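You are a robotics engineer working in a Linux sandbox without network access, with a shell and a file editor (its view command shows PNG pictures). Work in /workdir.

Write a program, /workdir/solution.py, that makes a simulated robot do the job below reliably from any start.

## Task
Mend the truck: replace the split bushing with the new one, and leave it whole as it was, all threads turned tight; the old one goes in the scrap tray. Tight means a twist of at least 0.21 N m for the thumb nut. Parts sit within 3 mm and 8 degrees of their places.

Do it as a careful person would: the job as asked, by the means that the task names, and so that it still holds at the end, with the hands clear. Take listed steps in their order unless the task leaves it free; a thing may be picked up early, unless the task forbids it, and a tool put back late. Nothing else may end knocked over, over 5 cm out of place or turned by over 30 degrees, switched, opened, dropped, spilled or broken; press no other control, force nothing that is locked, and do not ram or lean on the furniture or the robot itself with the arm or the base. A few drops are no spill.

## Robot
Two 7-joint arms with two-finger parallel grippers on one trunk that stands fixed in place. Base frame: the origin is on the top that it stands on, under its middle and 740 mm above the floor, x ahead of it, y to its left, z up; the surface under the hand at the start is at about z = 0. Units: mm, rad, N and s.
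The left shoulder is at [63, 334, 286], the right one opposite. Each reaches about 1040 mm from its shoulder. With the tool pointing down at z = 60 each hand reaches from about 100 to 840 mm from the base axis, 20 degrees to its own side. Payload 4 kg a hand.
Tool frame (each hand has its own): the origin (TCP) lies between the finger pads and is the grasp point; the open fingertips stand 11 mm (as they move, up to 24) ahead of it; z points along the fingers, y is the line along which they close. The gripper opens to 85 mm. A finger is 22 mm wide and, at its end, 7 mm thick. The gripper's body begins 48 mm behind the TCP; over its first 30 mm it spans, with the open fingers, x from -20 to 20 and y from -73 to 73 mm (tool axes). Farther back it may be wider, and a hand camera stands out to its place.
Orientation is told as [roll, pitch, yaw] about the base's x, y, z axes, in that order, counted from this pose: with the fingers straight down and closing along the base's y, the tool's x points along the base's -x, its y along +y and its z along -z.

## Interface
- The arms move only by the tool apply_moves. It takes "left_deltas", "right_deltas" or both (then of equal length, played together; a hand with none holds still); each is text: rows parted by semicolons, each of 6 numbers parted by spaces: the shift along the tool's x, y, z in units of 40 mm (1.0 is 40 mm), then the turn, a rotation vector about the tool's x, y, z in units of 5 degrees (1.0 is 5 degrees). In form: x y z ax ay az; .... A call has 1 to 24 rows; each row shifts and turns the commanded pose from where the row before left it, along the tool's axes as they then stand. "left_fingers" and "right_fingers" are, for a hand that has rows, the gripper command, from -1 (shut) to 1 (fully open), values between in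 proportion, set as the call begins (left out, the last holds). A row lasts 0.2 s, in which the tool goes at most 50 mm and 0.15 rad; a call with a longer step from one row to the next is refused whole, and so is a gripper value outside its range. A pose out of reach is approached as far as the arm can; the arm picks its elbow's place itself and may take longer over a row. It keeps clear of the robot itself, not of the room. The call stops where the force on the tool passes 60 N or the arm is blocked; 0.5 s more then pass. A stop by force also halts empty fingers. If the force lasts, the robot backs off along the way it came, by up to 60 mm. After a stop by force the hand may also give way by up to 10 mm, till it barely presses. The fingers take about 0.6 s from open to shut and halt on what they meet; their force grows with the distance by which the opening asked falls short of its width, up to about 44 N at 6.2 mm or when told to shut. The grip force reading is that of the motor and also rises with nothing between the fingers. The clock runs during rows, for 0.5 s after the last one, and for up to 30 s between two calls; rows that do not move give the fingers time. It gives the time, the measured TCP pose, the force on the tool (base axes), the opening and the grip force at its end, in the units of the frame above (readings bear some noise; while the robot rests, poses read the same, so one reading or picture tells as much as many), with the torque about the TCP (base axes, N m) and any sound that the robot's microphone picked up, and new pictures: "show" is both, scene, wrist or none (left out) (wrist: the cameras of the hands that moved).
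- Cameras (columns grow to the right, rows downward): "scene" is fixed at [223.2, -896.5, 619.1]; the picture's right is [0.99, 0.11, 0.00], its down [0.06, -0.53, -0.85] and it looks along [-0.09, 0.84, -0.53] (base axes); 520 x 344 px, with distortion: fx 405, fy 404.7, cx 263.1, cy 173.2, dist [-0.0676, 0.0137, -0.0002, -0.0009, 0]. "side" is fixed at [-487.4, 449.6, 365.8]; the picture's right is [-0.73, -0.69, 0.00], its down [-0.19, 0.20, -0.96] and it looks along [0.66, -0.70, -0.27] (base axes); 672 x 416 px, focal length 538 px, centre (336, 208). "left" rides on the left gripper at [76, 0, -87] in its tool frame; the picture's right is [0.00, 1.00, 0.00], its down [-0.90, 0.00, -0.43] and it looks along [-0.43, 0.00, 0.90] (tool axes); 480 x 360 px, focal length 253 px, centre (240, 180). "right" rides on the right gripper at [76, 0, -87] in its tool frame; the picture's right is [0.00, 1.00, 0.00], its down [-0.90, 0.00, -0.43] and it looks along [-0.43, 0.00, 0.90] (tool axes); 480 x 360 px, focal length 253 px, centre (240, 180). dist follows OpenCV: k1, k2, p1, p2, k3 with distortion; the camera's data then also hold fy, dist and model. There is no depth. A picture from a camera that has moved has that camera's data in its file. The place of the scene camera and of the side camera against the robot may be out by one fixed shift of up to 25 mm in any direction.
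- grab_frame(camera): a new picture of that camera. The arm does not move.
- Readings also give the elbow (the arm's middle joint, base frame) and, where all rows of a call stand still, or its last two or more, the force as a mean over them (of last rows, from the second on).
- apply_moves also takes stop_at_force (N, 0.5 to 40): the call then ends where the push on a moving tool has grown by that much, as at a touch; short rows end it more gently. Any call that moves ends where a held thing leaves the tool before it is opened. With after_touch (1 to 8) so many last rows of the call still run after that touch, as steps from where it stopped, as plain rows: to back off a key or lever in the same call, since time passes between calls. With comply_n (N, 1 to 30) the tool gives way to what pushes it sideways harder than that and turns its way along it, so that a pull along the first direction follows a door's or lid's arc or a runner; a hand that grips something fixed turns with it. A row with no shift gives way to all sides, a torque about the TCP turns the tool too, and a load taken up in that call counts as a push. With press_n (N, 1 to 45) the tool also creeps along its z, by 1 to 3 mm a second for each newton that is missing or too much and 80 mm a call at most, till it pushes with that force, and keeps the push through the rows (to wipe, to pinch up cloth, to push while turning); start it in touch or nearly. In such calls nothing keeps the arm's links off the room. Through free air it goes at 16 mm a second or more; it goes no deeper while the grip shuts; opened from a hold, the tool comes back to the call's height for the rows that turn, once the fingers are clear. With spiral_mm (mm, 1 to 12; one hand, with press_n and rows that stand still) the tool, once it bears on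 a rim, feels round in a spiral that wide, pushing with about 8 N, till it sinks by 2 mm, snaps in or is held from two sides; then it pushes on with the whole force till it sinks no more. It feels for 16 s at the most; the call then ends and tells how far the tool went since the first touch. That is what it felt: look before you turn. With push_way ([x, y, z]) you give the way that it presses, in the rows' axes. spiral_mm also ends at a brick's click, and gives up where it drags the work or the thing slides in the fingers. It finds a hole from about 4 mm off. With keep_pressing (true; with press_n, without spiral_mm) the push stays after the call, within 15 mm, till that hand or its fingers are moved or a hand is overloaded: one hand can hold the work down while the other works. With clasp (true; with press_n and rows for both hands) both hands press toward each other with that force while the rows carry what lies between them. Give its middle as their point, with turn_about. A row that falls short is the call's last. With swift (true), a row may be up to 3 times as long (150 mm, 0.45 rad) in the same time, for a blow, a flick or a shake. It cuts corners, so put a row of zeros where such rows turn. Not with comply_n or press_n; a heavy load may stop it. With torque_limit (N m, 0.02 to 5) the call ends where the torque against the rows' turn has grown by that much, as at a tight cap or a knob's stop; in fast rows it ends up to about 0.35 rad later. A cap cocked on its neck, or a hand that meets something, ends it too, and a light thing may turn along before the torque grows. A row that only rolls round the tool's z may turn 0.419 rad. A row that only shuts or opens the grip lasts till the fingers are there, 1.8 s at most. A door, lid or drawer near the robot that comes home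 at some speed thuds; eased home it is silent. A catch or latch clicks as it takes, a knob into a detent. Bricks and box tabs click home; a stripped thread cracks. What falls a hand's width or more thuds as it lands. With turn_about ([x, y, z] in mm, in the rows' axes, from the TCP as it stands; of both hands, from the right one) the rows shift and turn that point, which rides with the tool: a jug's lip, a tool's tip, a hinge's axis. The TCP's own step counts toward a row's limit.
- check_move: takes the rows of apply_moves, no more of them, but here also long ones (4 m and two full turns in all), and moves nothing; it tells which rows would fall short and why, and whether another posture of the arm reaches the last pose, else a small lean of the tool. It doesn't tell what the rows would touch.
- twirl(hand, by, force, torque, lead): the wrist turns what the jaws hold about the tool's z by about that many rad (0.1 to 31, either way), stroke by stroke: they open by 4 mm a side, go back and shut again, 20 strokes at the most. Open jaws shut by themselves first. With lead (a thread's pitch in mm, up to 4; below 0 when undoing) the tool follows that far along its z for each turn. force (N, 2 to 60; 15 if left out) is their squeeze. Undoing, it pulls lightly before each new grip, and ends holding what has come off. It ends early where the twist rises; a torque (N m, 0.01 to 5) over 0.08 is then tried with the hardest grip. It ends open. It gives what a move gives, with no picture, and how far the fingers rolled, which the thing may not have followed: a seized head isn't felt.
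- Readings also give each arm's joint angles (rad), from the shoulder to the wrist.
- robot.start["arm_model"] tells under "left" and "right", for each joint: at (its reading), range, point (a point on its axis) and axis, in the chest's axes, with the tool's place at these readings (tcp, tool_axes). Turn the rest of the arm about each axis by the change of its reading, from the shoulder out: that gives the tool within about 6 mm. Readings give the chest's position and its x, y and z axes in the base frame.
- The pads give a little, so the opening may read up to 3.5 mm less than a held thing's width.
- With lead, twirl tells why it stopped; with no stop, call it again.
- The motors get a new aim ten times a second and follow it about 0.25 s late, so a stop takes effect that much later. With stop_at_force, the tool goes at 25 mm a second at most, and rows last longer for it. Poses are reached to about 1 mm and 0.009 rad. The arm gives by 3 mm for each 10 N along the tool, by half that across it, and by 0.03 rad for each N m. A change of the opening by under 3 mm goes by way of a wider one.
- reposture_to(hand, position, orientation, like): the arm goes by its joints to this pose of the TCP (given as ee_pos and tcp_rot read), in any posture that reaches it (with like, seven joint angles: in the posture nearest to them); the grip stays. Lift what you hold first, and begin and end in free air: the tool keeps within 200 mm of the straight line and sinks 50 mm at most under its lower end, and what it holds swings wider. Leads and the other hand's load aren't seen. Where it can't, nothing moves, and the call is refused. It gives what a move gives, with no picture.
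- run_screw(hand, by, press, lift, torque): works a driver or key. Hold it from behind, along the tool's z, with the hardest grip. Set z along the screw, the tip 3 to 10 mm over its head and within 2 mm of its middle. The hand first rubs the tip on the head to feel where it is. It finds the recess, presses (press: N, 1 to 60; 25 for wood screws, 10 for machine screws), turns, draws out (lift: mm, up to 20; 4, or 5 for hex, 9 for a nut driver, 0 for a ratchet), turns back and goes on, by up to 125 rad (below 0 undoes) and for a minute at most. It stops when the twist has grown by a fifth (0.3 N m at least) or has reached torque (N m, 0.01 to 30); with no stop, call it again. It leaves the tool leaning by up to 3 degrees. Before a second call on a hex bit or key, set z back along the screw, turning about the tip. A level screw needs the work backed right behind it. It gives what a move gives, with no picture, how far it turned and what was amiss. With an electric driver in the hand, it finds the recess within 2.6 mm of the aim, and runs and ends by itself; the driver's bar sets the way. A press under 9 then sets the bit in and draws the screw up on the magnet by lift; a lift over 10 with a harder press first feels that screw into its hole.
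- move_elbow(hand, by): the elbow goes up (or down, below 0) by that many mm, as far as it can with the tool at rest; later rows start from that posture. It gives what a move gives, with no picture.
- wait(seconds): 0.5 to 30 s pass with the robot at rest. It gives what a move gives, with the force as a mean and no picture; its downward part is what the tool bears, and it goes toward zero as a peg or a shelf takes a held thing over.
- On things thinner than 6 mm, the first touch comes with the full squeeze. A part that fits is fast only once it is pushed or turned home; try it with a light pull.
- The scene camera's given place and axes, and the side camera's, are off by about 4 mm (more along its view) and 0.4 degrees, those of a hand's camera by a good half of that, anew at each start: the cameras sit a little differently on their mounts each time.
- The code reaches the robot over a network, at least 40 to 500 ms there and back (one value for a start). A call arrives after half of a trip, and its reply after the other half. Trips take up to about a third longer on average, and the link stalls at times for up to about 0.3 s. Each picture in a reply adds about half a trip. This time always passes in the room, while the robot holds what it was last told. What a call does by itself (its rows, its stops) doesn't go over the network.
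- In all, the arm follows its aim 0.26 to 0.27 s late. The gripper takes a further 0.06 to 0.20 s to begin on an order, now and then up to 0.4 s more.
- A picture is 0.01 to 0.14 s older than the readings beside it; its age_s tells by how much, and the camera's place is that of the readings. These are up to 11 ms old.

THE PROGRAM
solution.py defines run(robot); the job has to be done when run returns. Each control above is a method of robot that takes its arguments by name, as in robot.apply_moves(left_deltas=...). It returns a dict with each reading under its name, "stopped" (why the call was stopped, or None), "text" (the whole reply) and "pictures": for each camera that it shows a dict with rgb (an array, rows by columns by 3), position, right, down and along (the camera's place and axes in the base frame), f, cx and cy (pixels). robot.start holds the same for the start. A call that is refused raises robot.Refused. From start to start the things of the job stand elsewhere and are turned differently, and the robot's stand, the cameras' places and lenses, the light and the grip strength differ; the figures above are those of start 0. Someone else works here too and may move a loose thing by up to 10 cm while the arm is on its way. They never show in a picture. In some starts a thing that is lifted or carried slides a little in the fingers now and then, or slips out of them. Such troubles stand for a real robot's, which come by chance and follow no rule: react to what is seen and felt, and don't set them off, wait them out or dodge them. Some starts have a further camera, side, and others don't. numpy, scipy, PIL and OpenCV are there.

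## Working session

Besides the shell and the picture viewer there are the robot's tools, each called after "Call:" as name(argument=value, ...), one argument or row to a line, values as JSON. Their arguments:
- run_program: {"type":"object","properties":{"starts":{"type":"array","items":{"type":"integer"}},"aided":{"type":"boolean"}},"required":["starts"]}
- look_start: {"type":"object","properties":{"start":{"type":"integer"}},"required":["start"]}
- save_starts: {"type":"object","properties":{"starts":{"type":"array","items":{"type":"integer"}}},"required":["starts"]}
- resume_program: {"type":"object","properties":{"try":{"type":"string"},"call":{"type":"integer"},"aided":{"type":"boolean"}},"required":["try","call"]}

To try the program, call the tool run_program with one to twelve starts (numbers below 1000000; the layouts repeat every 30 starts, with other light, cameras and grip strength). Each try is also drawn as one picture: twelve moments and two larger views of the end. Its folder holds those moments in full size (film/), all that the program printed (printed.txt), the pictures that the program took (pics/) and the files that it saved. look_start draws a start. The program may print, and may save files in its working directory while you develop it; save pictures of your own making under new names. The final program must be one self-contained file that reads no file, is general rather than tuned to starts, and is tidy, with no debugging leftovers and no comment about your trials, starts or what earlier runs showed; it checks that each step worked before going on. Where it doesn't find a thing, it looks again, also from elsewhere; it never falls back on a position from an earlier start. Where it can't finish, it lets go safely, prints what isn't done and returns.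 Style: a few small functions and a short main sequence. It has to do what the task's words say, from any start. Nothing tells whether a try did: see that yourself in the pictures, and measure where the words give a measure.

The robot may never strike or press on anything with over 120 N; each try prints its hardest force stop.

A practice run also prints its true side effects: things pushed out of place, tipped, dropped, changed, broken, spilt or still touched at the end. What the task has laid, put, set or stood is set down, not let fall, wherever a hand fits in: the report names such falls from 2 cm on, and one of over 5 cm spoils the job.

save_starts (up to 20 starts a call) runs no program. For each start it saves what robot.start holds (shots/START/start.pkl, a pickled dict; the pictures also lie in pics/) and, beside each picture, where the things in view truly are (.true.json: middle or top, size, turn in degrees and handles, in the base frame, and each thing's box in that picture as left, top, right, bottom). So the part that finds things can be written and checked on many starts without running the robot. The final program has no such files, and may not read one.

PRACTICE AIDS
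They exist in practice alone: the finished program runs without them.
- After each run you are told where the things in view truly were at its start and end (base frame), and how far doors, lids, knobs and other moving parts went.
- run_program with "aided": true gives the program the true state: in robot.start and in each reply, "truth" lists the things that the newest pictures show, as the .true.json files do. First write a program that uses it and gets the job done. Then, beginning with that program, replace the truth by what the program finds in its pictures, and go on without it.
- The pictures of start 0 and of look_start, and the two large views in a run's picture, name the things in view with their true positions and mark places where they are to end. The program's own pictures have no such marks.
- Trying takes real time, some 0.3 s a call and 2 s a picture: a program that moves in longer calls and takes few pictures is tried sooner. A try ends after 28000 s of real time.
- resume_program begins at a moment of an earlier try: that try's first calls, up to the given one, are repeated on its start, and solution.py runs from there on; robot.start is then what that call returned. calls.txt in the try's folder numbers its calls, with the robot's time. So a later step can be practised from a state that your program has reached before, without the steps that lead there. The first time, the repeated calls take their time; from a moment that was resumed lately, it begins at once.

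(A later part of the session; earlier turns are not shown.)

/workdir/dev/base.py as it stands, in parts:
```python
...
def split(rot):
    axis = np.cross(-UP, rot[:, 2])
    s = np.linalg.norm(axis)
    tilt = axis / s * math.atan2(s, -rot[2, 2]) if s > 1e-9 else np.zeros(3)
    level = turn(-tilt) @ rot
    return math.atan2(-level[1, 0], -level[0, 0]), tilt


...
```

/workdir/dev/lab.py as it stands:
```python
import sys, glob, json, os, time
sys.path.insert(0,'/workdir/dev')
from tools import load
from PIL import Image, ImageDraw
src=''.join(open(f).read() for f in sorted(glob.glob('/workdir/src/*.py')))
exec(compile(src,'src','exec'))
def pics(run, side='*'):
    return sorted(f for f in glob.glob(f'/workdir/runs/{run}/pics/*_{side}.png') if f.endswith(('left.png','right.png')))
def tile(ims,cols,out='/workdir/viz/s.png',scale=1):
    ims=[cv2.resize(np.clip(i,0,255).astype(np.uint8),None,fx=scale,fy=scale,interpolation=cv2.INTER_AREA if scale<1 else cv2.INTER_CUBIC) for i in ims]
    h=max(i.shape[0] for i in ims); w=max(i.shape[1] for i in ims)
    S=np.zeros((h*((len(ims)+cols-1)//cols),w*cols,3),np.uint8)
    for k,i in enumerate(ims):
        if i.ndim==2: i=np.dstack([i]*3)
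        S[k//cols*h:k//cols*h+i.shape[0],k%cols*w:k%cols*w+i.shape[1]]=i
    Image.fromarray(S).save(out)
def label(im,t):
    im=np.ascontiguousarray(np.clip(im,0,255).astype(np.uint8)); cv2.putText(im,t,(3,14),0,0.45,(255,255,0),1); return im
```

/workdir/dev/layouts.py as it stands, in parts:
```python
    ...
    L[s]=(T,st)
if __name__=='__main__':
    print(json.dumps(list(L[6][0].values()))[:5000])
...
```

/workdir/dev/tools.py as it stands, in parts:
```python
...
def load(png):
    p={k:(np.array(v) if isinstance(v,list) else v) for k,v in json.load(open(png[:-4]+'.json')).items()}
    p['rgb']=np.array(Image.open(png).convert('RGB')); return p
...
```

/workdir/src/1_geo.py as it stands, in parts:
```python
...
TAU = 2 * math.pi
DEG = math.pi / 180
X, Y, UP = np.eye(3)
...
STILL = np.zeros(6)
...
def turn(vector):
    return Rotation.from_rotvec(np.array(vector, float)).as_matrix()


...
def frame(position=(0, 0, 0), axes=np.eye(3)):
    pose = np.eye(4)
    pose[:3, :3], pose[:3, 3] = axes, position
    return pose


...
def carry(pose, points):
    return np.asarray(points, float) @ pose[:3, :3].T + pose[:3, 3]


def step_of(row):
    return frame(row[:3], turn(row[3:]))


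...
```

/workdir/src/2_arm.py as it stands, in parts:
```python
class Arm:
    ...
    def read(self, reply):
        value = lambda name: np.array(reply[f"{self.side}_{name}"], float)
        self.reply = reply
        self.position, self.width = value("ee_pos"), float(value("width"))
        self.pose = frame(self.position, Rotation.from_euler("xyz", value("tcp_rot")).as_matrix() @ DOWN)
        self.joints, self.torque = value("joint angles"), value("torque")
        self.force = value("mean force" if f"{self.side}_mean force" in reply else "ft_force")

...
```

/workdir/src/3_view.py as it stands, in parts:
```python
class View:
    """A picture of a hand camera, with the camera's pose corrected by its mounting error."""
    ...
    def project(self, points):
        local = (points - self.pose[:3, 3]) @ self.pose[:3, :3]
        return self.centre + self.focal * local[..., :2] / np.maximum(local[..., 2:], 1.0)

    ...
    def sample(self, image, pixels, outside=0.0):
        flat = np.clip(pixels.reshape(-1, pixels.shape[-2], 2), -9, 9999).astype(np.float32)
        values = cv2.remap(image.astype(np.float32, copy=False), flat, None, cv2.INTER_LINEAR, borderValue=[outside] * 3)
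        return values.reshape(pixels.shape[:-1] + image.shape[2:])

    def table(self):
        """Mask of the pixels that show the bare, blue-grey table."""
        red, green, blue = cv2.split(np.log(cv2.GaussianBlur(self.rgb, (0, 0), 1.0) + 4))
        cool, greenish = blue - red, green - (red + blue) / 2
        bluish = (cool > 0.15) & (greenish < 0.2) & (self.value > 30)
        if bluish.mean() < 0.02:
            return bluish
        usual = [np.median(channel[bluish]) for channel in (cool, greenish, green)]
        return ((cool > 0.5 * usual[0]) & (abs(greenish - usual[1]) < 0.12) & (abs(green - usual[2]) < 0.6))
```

View /workdir/viz/s.png

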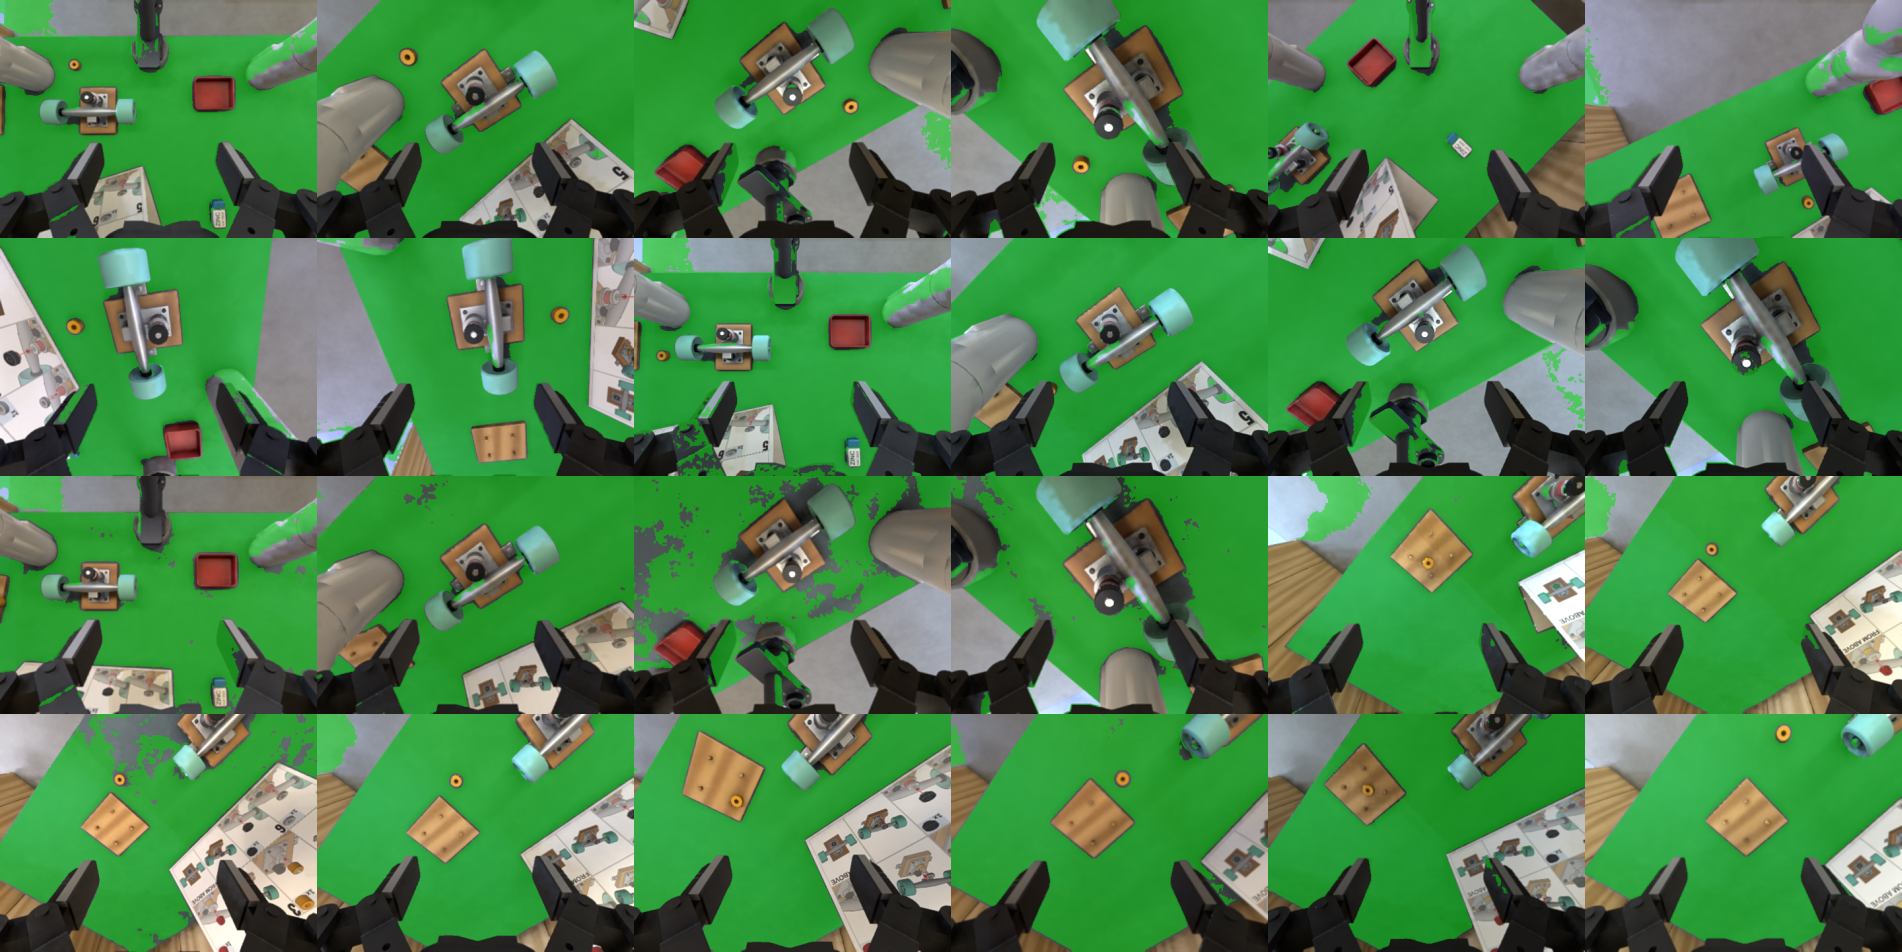

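```bash
cd /workdir && python3 - <<'E'
exec(open('dev/lab.py').read())
fs=[]
for r in ('012_start30','012_start35','012_start51','012_start52'):
    f=pics(r); fs+=[f[2],f[4],f[5],f[6],f[8]]
fs+=[f'shots/{s}/pics/000_right.png' for s in range(30)]
for f in fs:
    v=View(load(f)); m=v.table()
    L=np.log(cv2.GaussianBlur(v.rgb,(0,0),1)+4); cool=L[...,2]-L[...,0]; gr=L[...,1]-(L[...,0]+L[...,2])/2
    g=np.r_[v.rgb[320:355,5:80].reshape(-1,3),v.rgb[320:355,400:475].reshape(-1,3)]
    c=np.median(g,0); l=np.log(c+4)
    print(f[-32:],c,'cool %.2f gr %.2f'%(l[2]-l[0],l[1]-(l[0]+l[2])/2),'| table',np.percentile(cool[m],[3,50,97]),np.percentile(gr[m],[3,50,97]),np.median(v.rgb[m],0))
E
```

```text
ns/012_start30/pics/002_left.png [17.31 14.94 11.05] cool -0.35 gr 0.06 | table [0.11 0.2  0.27] [-0.03  0.04  0.06] [65.64 76.5  81.16]
ns/012_start30/pics/010_left.png [13.39 11.71  9.9 ] cool -0.22 gr 0.01 | table [0.16 0.21 0.32] [0.02 0.05 0.06] [58.08 68.09 72.91]
ns/012_start30/pics/011_left.png [14.92 13.31 10.22] cool -0.29 gr 0.05 | table [0.15 0.2  0.26] [-0.03  0.05  0.06] [51.9  60.68 64.24]
ns/012_start30/pics/012_left.png [23.32 21.15 16.97] cool -0.26 gr 0.05 | table [0.11 0.18 0.26] [-0.01  0.04  0.06] [60.31 69.88 73.52]
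ns/012_start30/pics/015_left.png [21.46 20.01 16.61] cool -0.21 gr 0.05 | table [0.13 0.2  0.29] [0.   0.05 0.06] [62.72 74.07 79.44]
ns/012_start35/pics/002_left.png [29.05 27.52 27.23] cool -0.06 gr -0.02 | table [0.19 0.3  0.37] [-0.03 -0.    0.01] [61.05 71.17 83.67]
s/012_start35/pics/007_right.png [31.52 30.14 31.52] cool -0.00 gr -0.04 | table [0.16 0.31 0.43] [-0.09 -0.01  0.  ] [66.25 77.24 91.78]
s/012_start35/pics/012_right.png [21.36 20.88 24.3 ] cool 0.11 gr -0.07 | table [0.26 0.31 0.39] [-0.03 -0.01  0.  ] [60.82 71.2  84.44]
s/012_start35/pics/013_right.png [25.74 25.02 29.58] cool 0.12 gr -0.09 | table [0.18 0.3  0.36] [-0.08 -0.01  0.  ] [66.33 76.65 90.84]
s/012_start35/pics/016_right.png [21.44 19.49 18.73] cool -0.11 gr -0.02 | table [0.23 0.31 0.42] [-0.06 -0.01  0.  ] [62.81 73.3  87.36]
ns/012_start51/pics/002_left.png [17.94 17.59 15.59] cool -0.11 gr 0.04 | table [0.19 0.36 0.43] [-0.02  0.03  0.05] [64.63 81.05 94.25]
ns/012_start51/pics/011_left.png [15.31 15.69 14.98] cool -0.02 gr 0.03 | table [0.31 0.37 0.46] [0.02 0.04 0.05] [60.7  76.54 89.79]
ns/012_start51/pics/012_left.png [18.95 19.11 18.1 ] cool -0.04 gr 0.03 | table [0.2  0.35 0.41] [-0.02  0.04  0.05] [61.36 76.93 89.07]
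ns/012_start51/pics/013_left.png [20.49 20.24 17.99] cool -0.11 gr 0.04 | table [0.19 0.34 0.41] [-0.02  0.04  0.05] [58.67 73.42 84.55]
ns/012_start51/pics/016_left.png [17.43 17.92 17.28] cool -0.01 gr 0.03 | table [0.27 0.36 0.43] [0.01 0.04 0.06] [55.83 71.02 82.89]
ns/012_start52/pics/002_left.png [23.18 20.59 18.5 ] cool -0.19 gr -0.01 | table [0.1  0.13 0.23] [-0.04  0.03  0.04] [71.51 79.39 82.45]
ns/012_start52/pics/010_left.png [18.25 15.41 12.71] cool -0.29 gr 0.01 | table [0.1  0.14 0.28] [-0.    0.03  0.05] [57.71 64.79 67.52]
ns/012_start52/pics/011_left.png [19.81 17.08 14.2 ] cool -0.27 gr 0.01 | table [0.1  0.14 0.22] [-0.05  0.03  0.05] [55.14 61.29 63.64]
ns/012_start52/pics/013_left.png [23.79 20.3  16.04] cool -0.33 gr 0.03 | table [0.1  0.13 0.26] [-0.06  0.03  0.04] [58.54 64.84 67.17]
ns/012_start52/pics/016_left.png [22.15 19.71 17.11] cool -0.21 gr 0.01 | table [0.1  0.13 0.27] [-0.01  0.03  0.04] [60.88 68.16 71.77]
shots/0/pics/000_right.png [22.48 20.28 19.17] cool -0.13 gr -0.02 | table [0.18 0.23 0.28] [0.   0.02 0.03] [72.84 83.45 93.17]
shots/1/pics/000_right.png [21.88 20.78 19.76] cool -0.09 gr -0.00 | table [0.18 0.25 0.3 ] [0.01 0.02 0.04] [70.89 82.99 91.41]
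shots/2/pics/000_right.png [14.24 13.04 12.71] cool -0.09 gr -0.02 | table [0.18 0.28 0.35] [0.01 0.02 0.05] [55.54 66.42 73.81]
shots/3/pics/000_right.png [23.34 23.03 21.57] cool -0.07 gr 0.02 | table [0.16 0.32 0.49] [0.01 0.03 0.07] [64.77 81.1  92.52]
shots/4/pics/000_right.png [21.96 18.91 15.92] cool -0.27 gr 0.01 | table [0.13 0.22 0.34] [-0.03  0.    0.02] [70.7  80.81 90.51]
shots/5/pics/000_right.png [20.75 18.48 14.99] cool -0.26 gr 0.04 | table [0.15 0.28 0.44] [-0.04 -0.    0.05] [65.19 76.24 88.22]
shots/6/pics/000_right.png [27.72 26.36 23.83] cool -0.13 gr 0.02 | table [0.14 0.23 0.41] [0.   0.04 0.07] [69.4  82.58 88.25]
shots/7/pics/000_right.png [24.54 22.94 20.4 ] cool -0.16 gr 0.02 | table [0.22 0.31 0.41] [0.   0.02 0.04] [ 78.46  93.68 107.05]
shots/8/pics/000_right.png [18.68 17.82 13.75] cool -0.25 gr 0.08 | table [0.13 0.23 0.43] [-0.    0.05  0.09] [71.2 87.2 90.8]
shots/9/pics/000_right.png [24.54 21.74 18.52] cool -0.24 gr 0.02 | table [0.12 0.19 0.3 ] [-0.01  0.01  0.04] [75.47 85.12 90.95]
shots/10/pics/000_right.png [12.72 11.67 10.22] cool -0.16 gr 0.02 | table [0.22 0.33 0.45] [-0.02  0.01  0.04] [54.13 65.45 78.09]
shots/11/pics/000_right.png [20.6  19.19 17.3 ] cool -0.14 gr 0.01 | table [0.15 0.24 0.38] [-0.02  0.01  0.04] [61.35 71.64 80.6 ]
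shots/12/pics/000_right.png [23.12 21.58 19.27] cool -0.15 gr 0.02 | table [0.22 0.28 0.36] [0.   0.02 0.04] [61.68 73.33 83.37]
shots/13/pics/000_right.png [21.53 19.34 16.72] cool -0.21 gr 0.01 | table [0.17 0.27 0.4 ] [-0.02  0.01  0.03] [73.67 86.58 98.15]
shots/14/pics/000_right.png [24.69 22.49 19.86] cool -0.18 gr 0.01 | table [0.16 0.25 0.36] [-0.01  0.01  0.03] [66.73 77.23 85.66]
shots/15/pics/000_right.png [15.31 13.74 11.29] cool -0.23 gr 0.03 | table [0.17 0.3  0.43] [-0.01  0.02  0.05] [55.01 65.73 74.39]
shots/16/pics/000_right.png [23.43 21.38 18.46] cool -0.20 gr 0.02 | table [0.19 0.26 0.36] [0.   0.02 0.04] [74.89 88.04 96.95]
shots/17/pics/000_right.png [21.17 18.8  16.45] cool -0.21 gr 0.00 | table [0.12 0.2  0.3 ] [-0.01  0.01  0.03] [61.96 69.87 76.1 ]
shots/18/pics/000_right.png [23.66 20.69 17.94] cool -0.23 gr 0.00 | table [0.14 0.23 0.37] [-0.05  0.    0.03] [65.83 75.   85.45]
shots/19/pics/000_right.png [11.12 10.19  8.43] cool -0.20 gr 0.03 | table [0.2  0.3  0.44] [0.01 0.03 0.05] [46.68 56.02 62.12]
shots/20/pics/000_right.png [23.61 19.08 16.14] cool -0.32 gr -0.02 | table [0.11 0.18 0.24] [-0.02 -0.    0.02] [80.22 88.17 96.76]
shots/21/pics/000_right.png [20.29 19.48 20.62] cool 0.01 gr -0.04 | table [0.29 0.38 0.42] [-0.02 -0.    0.01] [62.27 75.45 91.89]
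shots/22/pics/000_right.png [34.66 32.09 32.52] cool -0.06 gr -0.04 | table [0.13 0.23 0.29] [-0.01  0.01  0.03] [68.73 77.68 86.24]
shots/23/pics/000_right.png [30.19 26.79 23.81] cool -0.21 gr -0.00 | table [0.16 0.21 0.34] [-0.01  0.01  0.02] [ 93.38 106.7  118.77]
shots/24/pics/000_right.png [20.05 19.3  16.36] cool -0.17 gr 0.05 | table [0.24 0.31 0.39] [0.02 0.04 0.06] [68.73 84.13 95.45]
shots/25/pics/000_right.png [29.04 26.31 23.98] cool -0.17 gr -0.00 | table [0.15 0.23 0.38] [-0.06  0.01  0.04] [74.02 85.39 97.68]
shots/26/pics/000_right.png [28.8  24.51 18.38] cool -0.38 gr 0.05 | table [0.12 0.22 0.31] [0.01 0.02 0.04] [ 82.24  93.28 101.47]
shots/27/pics/000_right.png [18.15 19.38 18.43] cool 0.01 gr 0.05 | table [0.32 0.41 0.53] [0.02 0.04 0.07] [58.64 76.82 89.83]
shots/28/pics/000_right.png [25.17 25.37 26.72] cool 0.05 gr -0.02 | table [0.23 0.35 0.4 ] [-0.    0.01  0.03] [70.13 84.88 99.34]
shots/29/pics/000_right.png [24.25 21.63 19.13] cool -0.20 gr 0.00 | table [0.16 0.27 0.37] [-0.    0.01  0.03] [69.21 80.36 91.77]
```

```bash
cd /workdir && python3 - <<'E'
s=open('src/3_view.py').read()
i=s.index('    def table(self)')
s=s[:i]+'''    def table(self):
        """Mask of the pixels that show the bare, blue-grey table."""
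        red, green, blue = cv2.split(np.log(cv2.GaussianBlur(self.rgb, (0, 0), 1.0) + 4))
        cool, greenish = blue - red, green - (red + blue) / 2
        mask = (cool > 0.05) & (greenish < 0.2) & (self.value > 30)
        for _ in range(2):
            if mask.any():
                usual = [np.median(channel[mask]) for channel in (cool, greenish, green)]
                mask = (cool > usual[0] - 0.13) & (abs(greenish - usual[1]) < 0.09) & (abs(green - usual[2]) < 0.5)
        return ndimage.binary_opening(mask, iterations=2, border_value=1)


class Bench:
    """Where the table is bare, and how high the things on it may be."""

    CELL, TOP = 10.0, 280.0
    CORNER = np.array([-300.0, -1000.0])
    CELLS = np.dstack(np.mgrid[0:130, 0:180]) * CELL + CORNER

    def __init__(self, views):
        levels = np.arange(0, self.TOP + 50, self.CELL)
        points = np.stack([np.dstack([self.CELLS, np.full(self.CELLS.shape[:2], z)]) for z in levels])
        seen_through, votes = np.zeros(points.shape[:3], bool), np.zeros(points.shape[1:3])
        for view in views:
            pixels = view.project(points)
            table = view.sample(view.table(), pixels, outside=-1)
            seen_through |= table > 0.9
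            votes += np.where(table[0] > 0.5, 1.0, -0.6 * ((table[0] >= 0) & (pixels[0, ..., 1] < 210)))
        clear = ndimage.minimum_filter1d(seen_through, 4, axis=0, origin=-2)
        self.height = np.where(clear.any(0), np.minimum(levels[clear.argmax(0)], self.TOP), self.TOP)
        self.bare = votes > 0.5
'''
open('src/3_view.py','w').write(s)
exec(open('dev/lab.py').read())
import matplotlib
E
python3 - <<'E'
exec(open('/workdir/dev/lab.py').read())
ims=[]
for r in ('012_start30','012_start35','012_start51','012_start52'):
    f=pics(r); V=[View(load(x)) for x in f]
    V=[v for v in V if v.pose[2,3]>300][:9]
    t=time.time(); b=Bench(V); print(len(V),time.time()-t)
    h=cv2.applyColorMap((b.height/280*255).astype(np.uint8),cv2.COLORMAP_JET)[...,::-1]
    ims+=[h[::-1,::-1],np.dstack([b.bare*255]*3)[::-1,::-1]]
tile(ims,4,scale=2.6)
E
```

```text
9 0.3204522132873535
9 0.32457399368286133
8 0.2680175304412842
8 0.2522242069244385Traceback (most recent call last):
  File "<stdin>", line 37, in <module>
ModuleNotFoundError: No module named 'matplotlib'
```

View /workdir/viz/s.png

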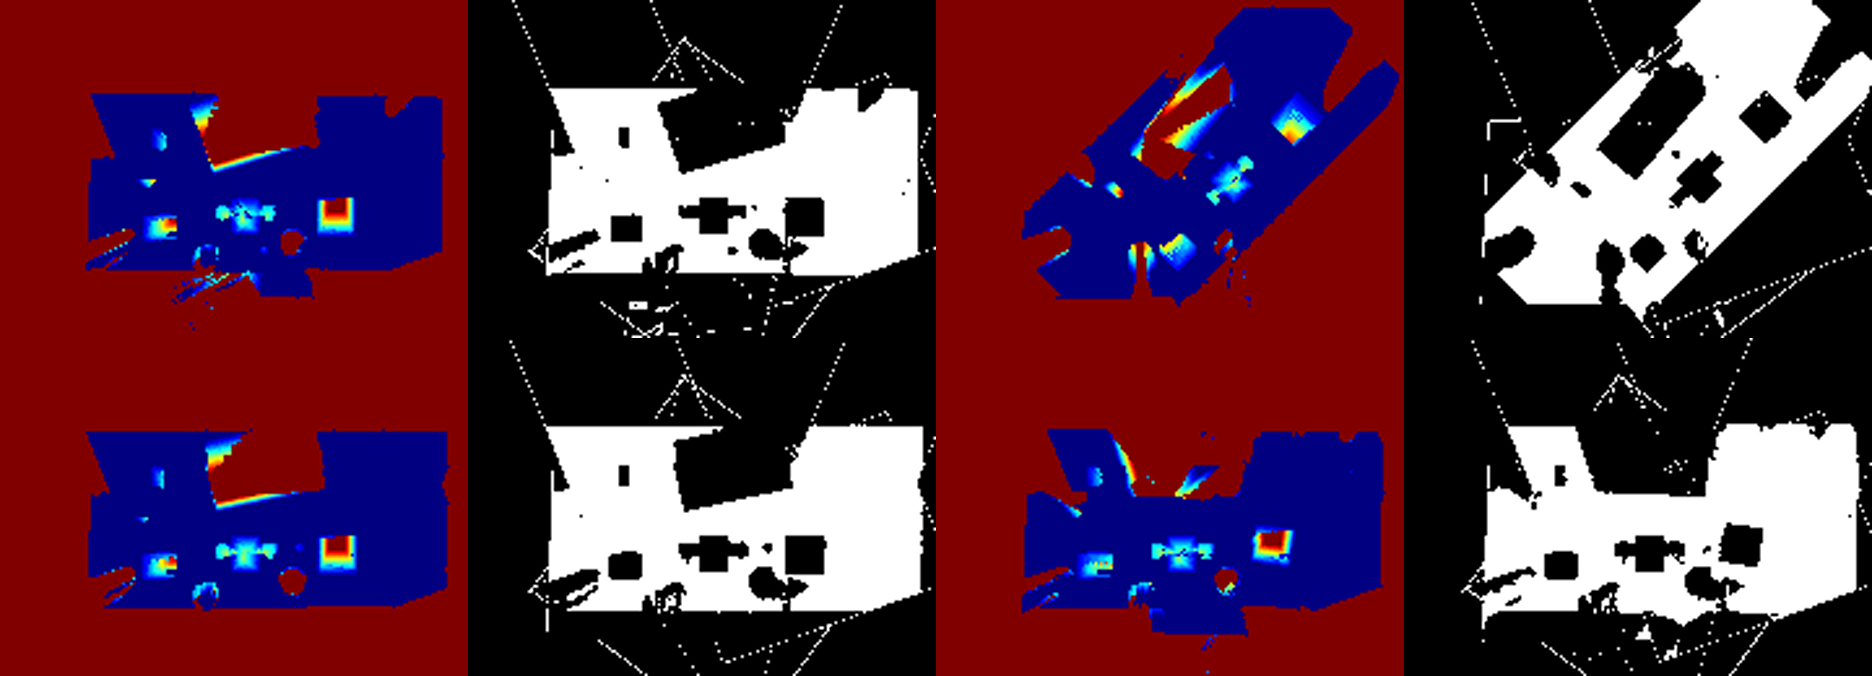

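```bash
cd /workdir && cat > src/4_fit.py <<'E'


def rim(centre, normal, radius, hole=False):
    """Outline of a round face that looks along normal: gives points and tangents as seen from an eye."""
    centre, normal = np.array(centre, float), np.array(normal, float)
    angles = np.linspace(0, TAU, 36, endpoint=False)[:, None]
    spokes = np.cos(angles) * X + np.sin(angles) * np.cross(normal, X)

    def seen(eye):
        points = centre + radius * spokes
        visible = ((eye - points) @ normal > 0) | ((((eye - points) * spokes).sum(1) > 0) & (not hole))
        return points[visible], np.cross(normal, spokes)[visible]
    return seen


def barrel(start, end, radius):
    """The two flanks of a cylinder, as seen from an eye."""
    line = np.linspace(start, end, 9)
    axis = (line[-1] - line[0]) / np.linalg.norm(line[-1] - line[0])

    def seen(eye):
        across = np.cross(axis, eye - line[0])
        distance = np.linalg.norm(across)
        towards, sine = np.cross(across, axis) / distance, min(radius / distance, 1.0)
        flanks = [line + radius * (sine * towards + side * math.sqrt(1 - sine**2) * across / distance) for side in (-1, 1)]
        return np.concatenate(flanks), np.tile(axis, (2 * len(line), 1))
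    return seen


def outline(view, shape, pose):
    """The shape's visible edge points (in its own frame), their pixels and the edges' normals there."""
    eye = carry(np.linalg.inv(pose), view.pose[:3, 3])
    points, tangents = map(np.concatenate, zip(*(edge(eye) for edge in shape)))
    pixels = view.project(carry(pose, points))
    along = view.project(carry(pose, points + 0.1 * tangents)) - pixels
    normals = along[:, ::-1] * [1, -1] / (np.linalg.norm(along, axis=1, keepdims=True) + 1e-9)
    inside = ((pixels > 3) & (pixels < 2 * view.centre - 3)).all(1)
    return points[inside], pixels[inside], normals[inside]


def nearest_edges(view, pixels, normals, reach):
    """For each pixel, how far along its normal the picture has an edge, and how clear (0 to 1) that is."""
    offsets = np.arange(-reach - 1, reach + 1.01, 0.25)
    profiles = view.sample(view.tone, pixels[:, None] + offsets[:, None] * normals[:, None])
    slope = np.linalg.norm(profiles[:, 4:] - profiles[:, :-4], axis=2)
    peaks = (slope[:, 1:-1] >= slope[:, :-2]) & (slope[:, 1:-1] >= slope[:, 2:])
    offsets, slope = offsets[3:-3], slope[:, 1:-1] * peaks
    best = (np.sqrt(slope) * np.exp(-0.5 * (offsets / reach) ** 2)).argmax(1)
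    strength = slope[np.arange(len(best)), best]
    return offsets[best], strength**2 / (strength**2 + 0.15**2)


def fit(views, shape, pose, leeway, camera_leeway=STILL, reaches=(6, 6, 4, 4, 2.5, 2.5, 1.5, 1.5)):
    """Moves the shape (and the camera on its mount) until its outline lies on the pictures' edges.

    The leeways tell how far off pose and camera may be, in mm and rad along their own axes.
    Gives the pose, the share of the outline that lies on an edge, and the camera's correction.
    """
    scale = np.r_[leeway, camera_leeway]
    change, support = np.zeros(12), 0.0

    def pixels_of(view, points, change):
        camera = view.pose @ np.linalg.inv(step_of(scale[6:] * change[6:])) @ np.linalg.inv(view.pose)
        return view.project(carry(camera @ pose @ step_of(scale[:6] * change[:6]), points))

    for reach in reaches:
        slopes, gaps, weights = [], [], []
        for view in views:
            points, _, normals = outline(view, shape, pose @ step_of(scale[:6] * change[:6]))
            if len(points):
                pixels = pixels_of(view, points, change)
                gap, weight = nearest_edges(view, pixels, normals, reach)
                moves = [pixels_of(view, points, change + 1e-3 * unit) - pixels for unit in np.eye(12)]
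                slopes.append((np.array(moves) * normals).sum(2).T * 1e3)
                gaps.append(gap), weights.append(weight)
        if not gaps:
            break
        slopes, gaps, weights = map(np.concatenate, (slopes, gaps, weights))
        support = np.sum(weights * (abs(gaps) < 0.9)) / max(len(gaps), 40)
        step = np.zeros(12)
        for _ in range(4):
            trust = weights / (1 + ((gaps - slopes @ step) / (0.3 * reach)) ** 2) ** 2 / (0.5 * reach) ** 2
            step = np.linalg.solve(slopes.T @ (trust[:, None] * slopes) + np.eye(12), slopes.T @ (trust * gaps) - change)
        change += step
    return pose @ step_of(scale[:6] * change[:6]), support, scale[6:] * change[6:]
E
sed -i 's|        self.hue, self.saturation, self.value = cv2.split.*|&\n        self.tone = np.sqrt(self.rgb)|' src/3_view.py
cat >> dev/lab.py <<'E'
def draw(view,shape,pose,s=3,pad=12,box=None,gain=1.3,im=None):
    pts,px,n=outline(view,shape,pose)
    if box is None:
        lo=np.maximum(px.min(0)-pad,0).astype(int); hi=np.minimum(px.max(0)+pad,[480,360]).astype(int)
    else: lo,hi=np.array(box[:2]),np.array(box[2:])
    im=cv2.resize(view.raw[lo[1]:hi[1],lo[0]:hi[0]].astype(np.float32)*gain,None,fx=s,fy=s,interpolation=cv2.INTER_CUBIC)
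    im=np.ascontiguousarray(np.clip(im,0,255).astype(np.uint8))
    for p in px:
        q=(p-lo+0.5)*s-0.5
        cv2.circle(im,(int(round(q[0])),int(round(q[1]))),1,(255,0,255),-1)
    return im
def view(f,err=STILL):
    p=load(f); v=View(p,err); v.raw=p['rgb']; v.file=f; return v
E
python3 - <<'E'
exec(open('/workdir/dev/lab.py').read())
f='runs/011_start23/pics/162_right.png'
v=view(f); tile([v.raw[60:260,0:480]],1,scale=4)
E
```

```text
(no output)
```

View /workdir/viz/s.png

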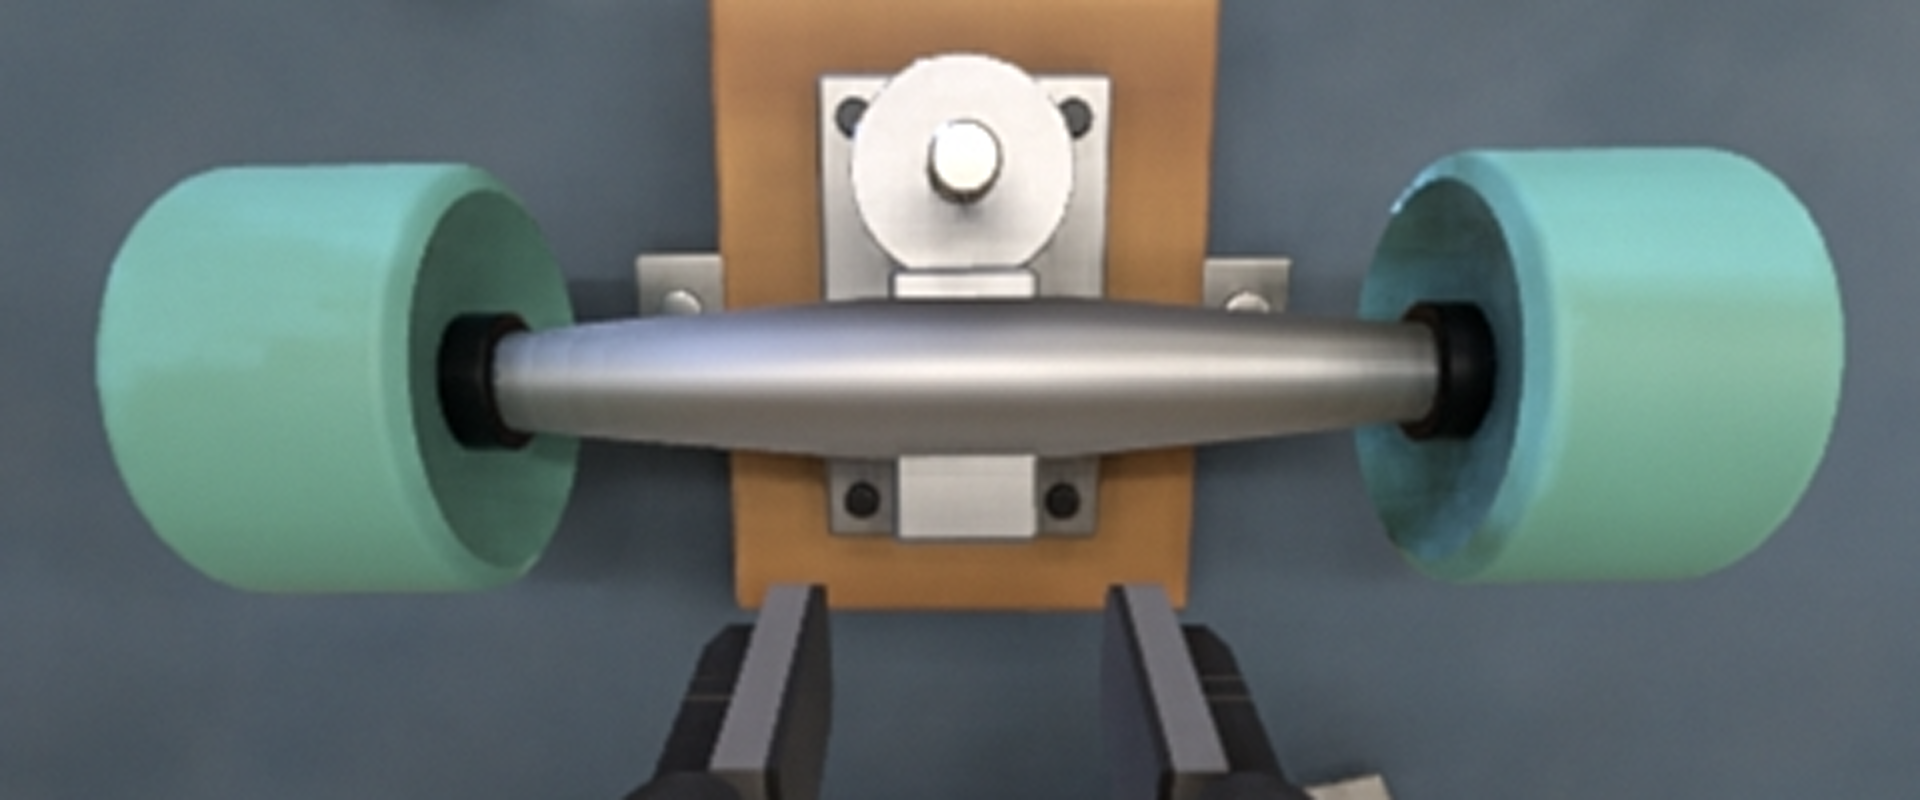

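```bash
cd /workdir && cat >> src/4_fit.py <<'E'


def straight(start, end):
    line = np.linspace(start, end, 9)
    return lambda eye: (line, np.tile((line[-1] - line[0]) / np.linalg.norm(line[-1] - line[0]), (len(line), 1)))
E
cat > dev/dims.py <<'E'
exec(open('/workdir/dev/lab.py').read())
def general(groups, make, P, S, reaches=(4,3,2,2,1.5,1.5,1.5)):
    """groups: list of (views, pose, leeway6, camkey). make(P)->shape."""
    keys=list(P); cams=sorted({g[3] for g in groups})
    x=np.r_[[P[k] for k in keys],np.zeros(6*len(cams)+6*len(groups))]
    sig=np.r_[[S.get(k,2.0) for k in keys],np.tile([2.3]*3+[0.004]*3,len(cams)),np.concatenate([g[2] for g in groups])]+1e-9
    x0=x.copy(); n=len(keys)
    def pts(x,gi,v,eye=None):
        vs,pose,_,ck=groups[gi]; c=n+6*cams.index(ck); o=n+6*len(cams)+6*gi
        v.pose=v.given@step_of(x[c:c+6]); p=pose@step_of(x[o:o+6])
        if eye is None: eye=carry(np.linalg.inv(p),v.pose[:3,3])
        out=[e(eye) for e in make(dict(zip(keys,x[:n])))]
        a,t=map(np.concatenate,zip(*out))
        px=v.project(carry(p,a)); return px,v.project(carry(p,a+0.1*t))-px,eye,[len(o[0]) for o in out]
    for reach in reaches:
        J=[];G=[];W=[];ID=[]
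        for gi,g in enumerate(groups):
            c=n+6*cams.index(g[3]); o=n+6*len(cams)+6*gi
            for v in g[0]:
                px,al,eye,cnt=pts(x,gi,v); nr=al[:,::-1]*[1,-1]/(np.linalg.norm(al,axis=1,keepdims=True)+1e-9)
                gap,w=nearest_edges(v,px,nr,reach); w=w*((px>3)&(px<[476,356])).all(1)
                j=np.zeros((len(px),len(x)))
                for k in list(range(n))+list(range(c,c+6))+list(range(o,o+6)):
                    y=x.copy(); y[k]+=1e-4*sig[k]; q=pts(y,gi,v,eye)[0]
                    if len(q)==len(px): j[:,k]=((q-px)*nr).sum(1)/1e-4
                J.append(j);G.append(gap);W.append(w);ID.append(np.repeat(np.arange(len(cnt)),cnt))
        J,G,W,ID=map(np.concatenate,(J,G,W,ID)); st=np.zeros(len(x))
        for _ in range(4):
            t=W/(1+((G-J@st)/(0.3*reach))**2)**2/(0.4*reach)**2
            st=np.linalg.solve(J.T@(t[:,None]*J)+np.eye(len(x)),J.T@(t*G)-(x-x0)/sig)
        x=x+st*sig
    print({k:round(v,2) for k,v in zip(keys,x)})
    print('inlier share per edge',[round(float(np.mean((W*(abs(G)<0.7))[ID==i])),2) if (ID==i).any() else None for i in range(ID.max()+1)])
    for i,c in enumerate(cams): e=x[n+6*i:n+6*i+6]; print(c,e[:3],e[3:]/DEG, 'raw',e.round(5).tolist())
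    poses=[]
    for gi,g in enumerate(groups):
        o=n+6*len(cams)+6*gi; poses.append(g[1]@step_of(x[o:o+6])); print('  pose',x[o:o+3],x[o+3:o+6]/DEG)
        for v in g[0]: pts(x,gi,v)
    return dict(zip(keys,x[:n])),poses
def hanger(p):
    s=[]
    for k in (-1,1):
        c=lambda v:(p['ua'],k*v,p['za'])
        s+=[barrel(c(80),c(104),p['Rw']),rim(c(p['Vi']),-k*Y,p['Ri'],True),rim(c(p['Vo']),k*Y,p['Ro']),barrel(c(69),c(72),p['Rh'])]
    return s
def truck(p):
    b=[(p['u0'],-p['vb'],p['zb']),(p['u0'],p['vb'],p['zb']),(p['u1'],p['vb'],p['zb']),(p['u1'],-p['vb'],p['zb'])]
    return hanger(p)+[rim((0,0,p['zn']),UP,p['Rn']),rim((0,0,p['zp']),UP,p['Rp'],True)]+[straight(b[i],b[i-1]) for i in range(4)]
P0=dict(ua=32,za=66.5,Rw=32.5,Vi=73,Ri=28.5,Vo=108,Ro=31,Rh=11,zn=95,Rn=15,zp=95,Rp=5,u0=-39,u1=89,vb=49,zb=18)
if __name__=='__main__':
    G=[]
    for r,K,U in (('012_start30',(140,-150),0),('012_start35',(275.7,-360.6),45),('012_start51',(140,-150),0),('012_start52',(140,-150),0)):
        V=[view(f) for f in pics(r)[2:]]; V=[v for v in V if v.pose[2,3]<335 and np.hypot(*(v.pose[:2,3]-K))<90 and v.pose[2,2]<-0.89 and v.pose[2,2]>-0.91]
        print(len(V)); G.append((V,frame((*K,0),turn(UP*U*DEG)),[1,1,0,0,0,0.01],r))
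    P,poses=general(G,truck,P0,dict(zn=0.01),reaches=(6,6,4,3,2,2,1.5,1.5))
    tile([draw(G[1][0][i],truck(P),poses[1],s=3) for i in (0,4,5,6)]+[draw(G[0][0][i],truck(P),poses[0],s=3) for i in (1,6)],3,scale=0.65)
E
python3 dev/dims.py
```

```text
9
8
8
8
{'ua': np.float64(32.77), 'za': np.float64(68.52), 'Rw': np.float64(32.48), 'Vi': np.float64(70.69), 'Ri': np.float64(28.72), 'Vo': np.float64(108.76), 'Ro': np.float64(31.29), 'Rh': np.float64(10.39), 'zn': np.float64(95.0), 'Rn': np.float64(14.52), 'zp': np.float64(96.54), 'Rp': np.float64(4.26), 'u0': np.float64(-39.78), 'u1': np.float64(89.63), 'vb': np.float64(49.62), 'zb': np.float64(18.53)}
inlier share per edge [0.84, 0.75, 0.62, 0.85, 0.8, 0.72, 0.64, 0.85, 0.73, 0.87, 0.66, 0.74, 0.71, 0.82]
012_start30 [-1.94  0.99 -6.38] [-0.08  0.38  0.18] raw [-1.94287, 0.99032, -6.38047, -0.00144, 0.00658, 0.0032]
012_start35 [0.71 0.68 2.5 ] [-0.09  0.09  0.04] raw [0.70548, 0.68351, 2.49586, -0.00156, 0.00161, 0.00065]
012_start51 [-0.94  2.07 -3.84] [0.14 0.   0.04] raw [-0.94035, 2.07257, -3.83809, 0.00246, 0.0, 0.00063]
012_start52 [-0.47  1.37 -2.22] [ 0.04 -0.04  0.03] raw [-0.47465, 1.36893, -2.21571, 0.00075, -0.00074, 0.00057]
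  pose [ 0.19  0.12 -0.  ] [-0.   -0.    0.09]
  pose [0.8  0.34 0.  ] [ 0.   -0.    0.21]
  pose [ 0.04 -0.37  0.  ] [-0.    0.   -0.05]
  pose [ 0.23  0.42 -0.  ] [ 0.   -0.   -0.14]
```

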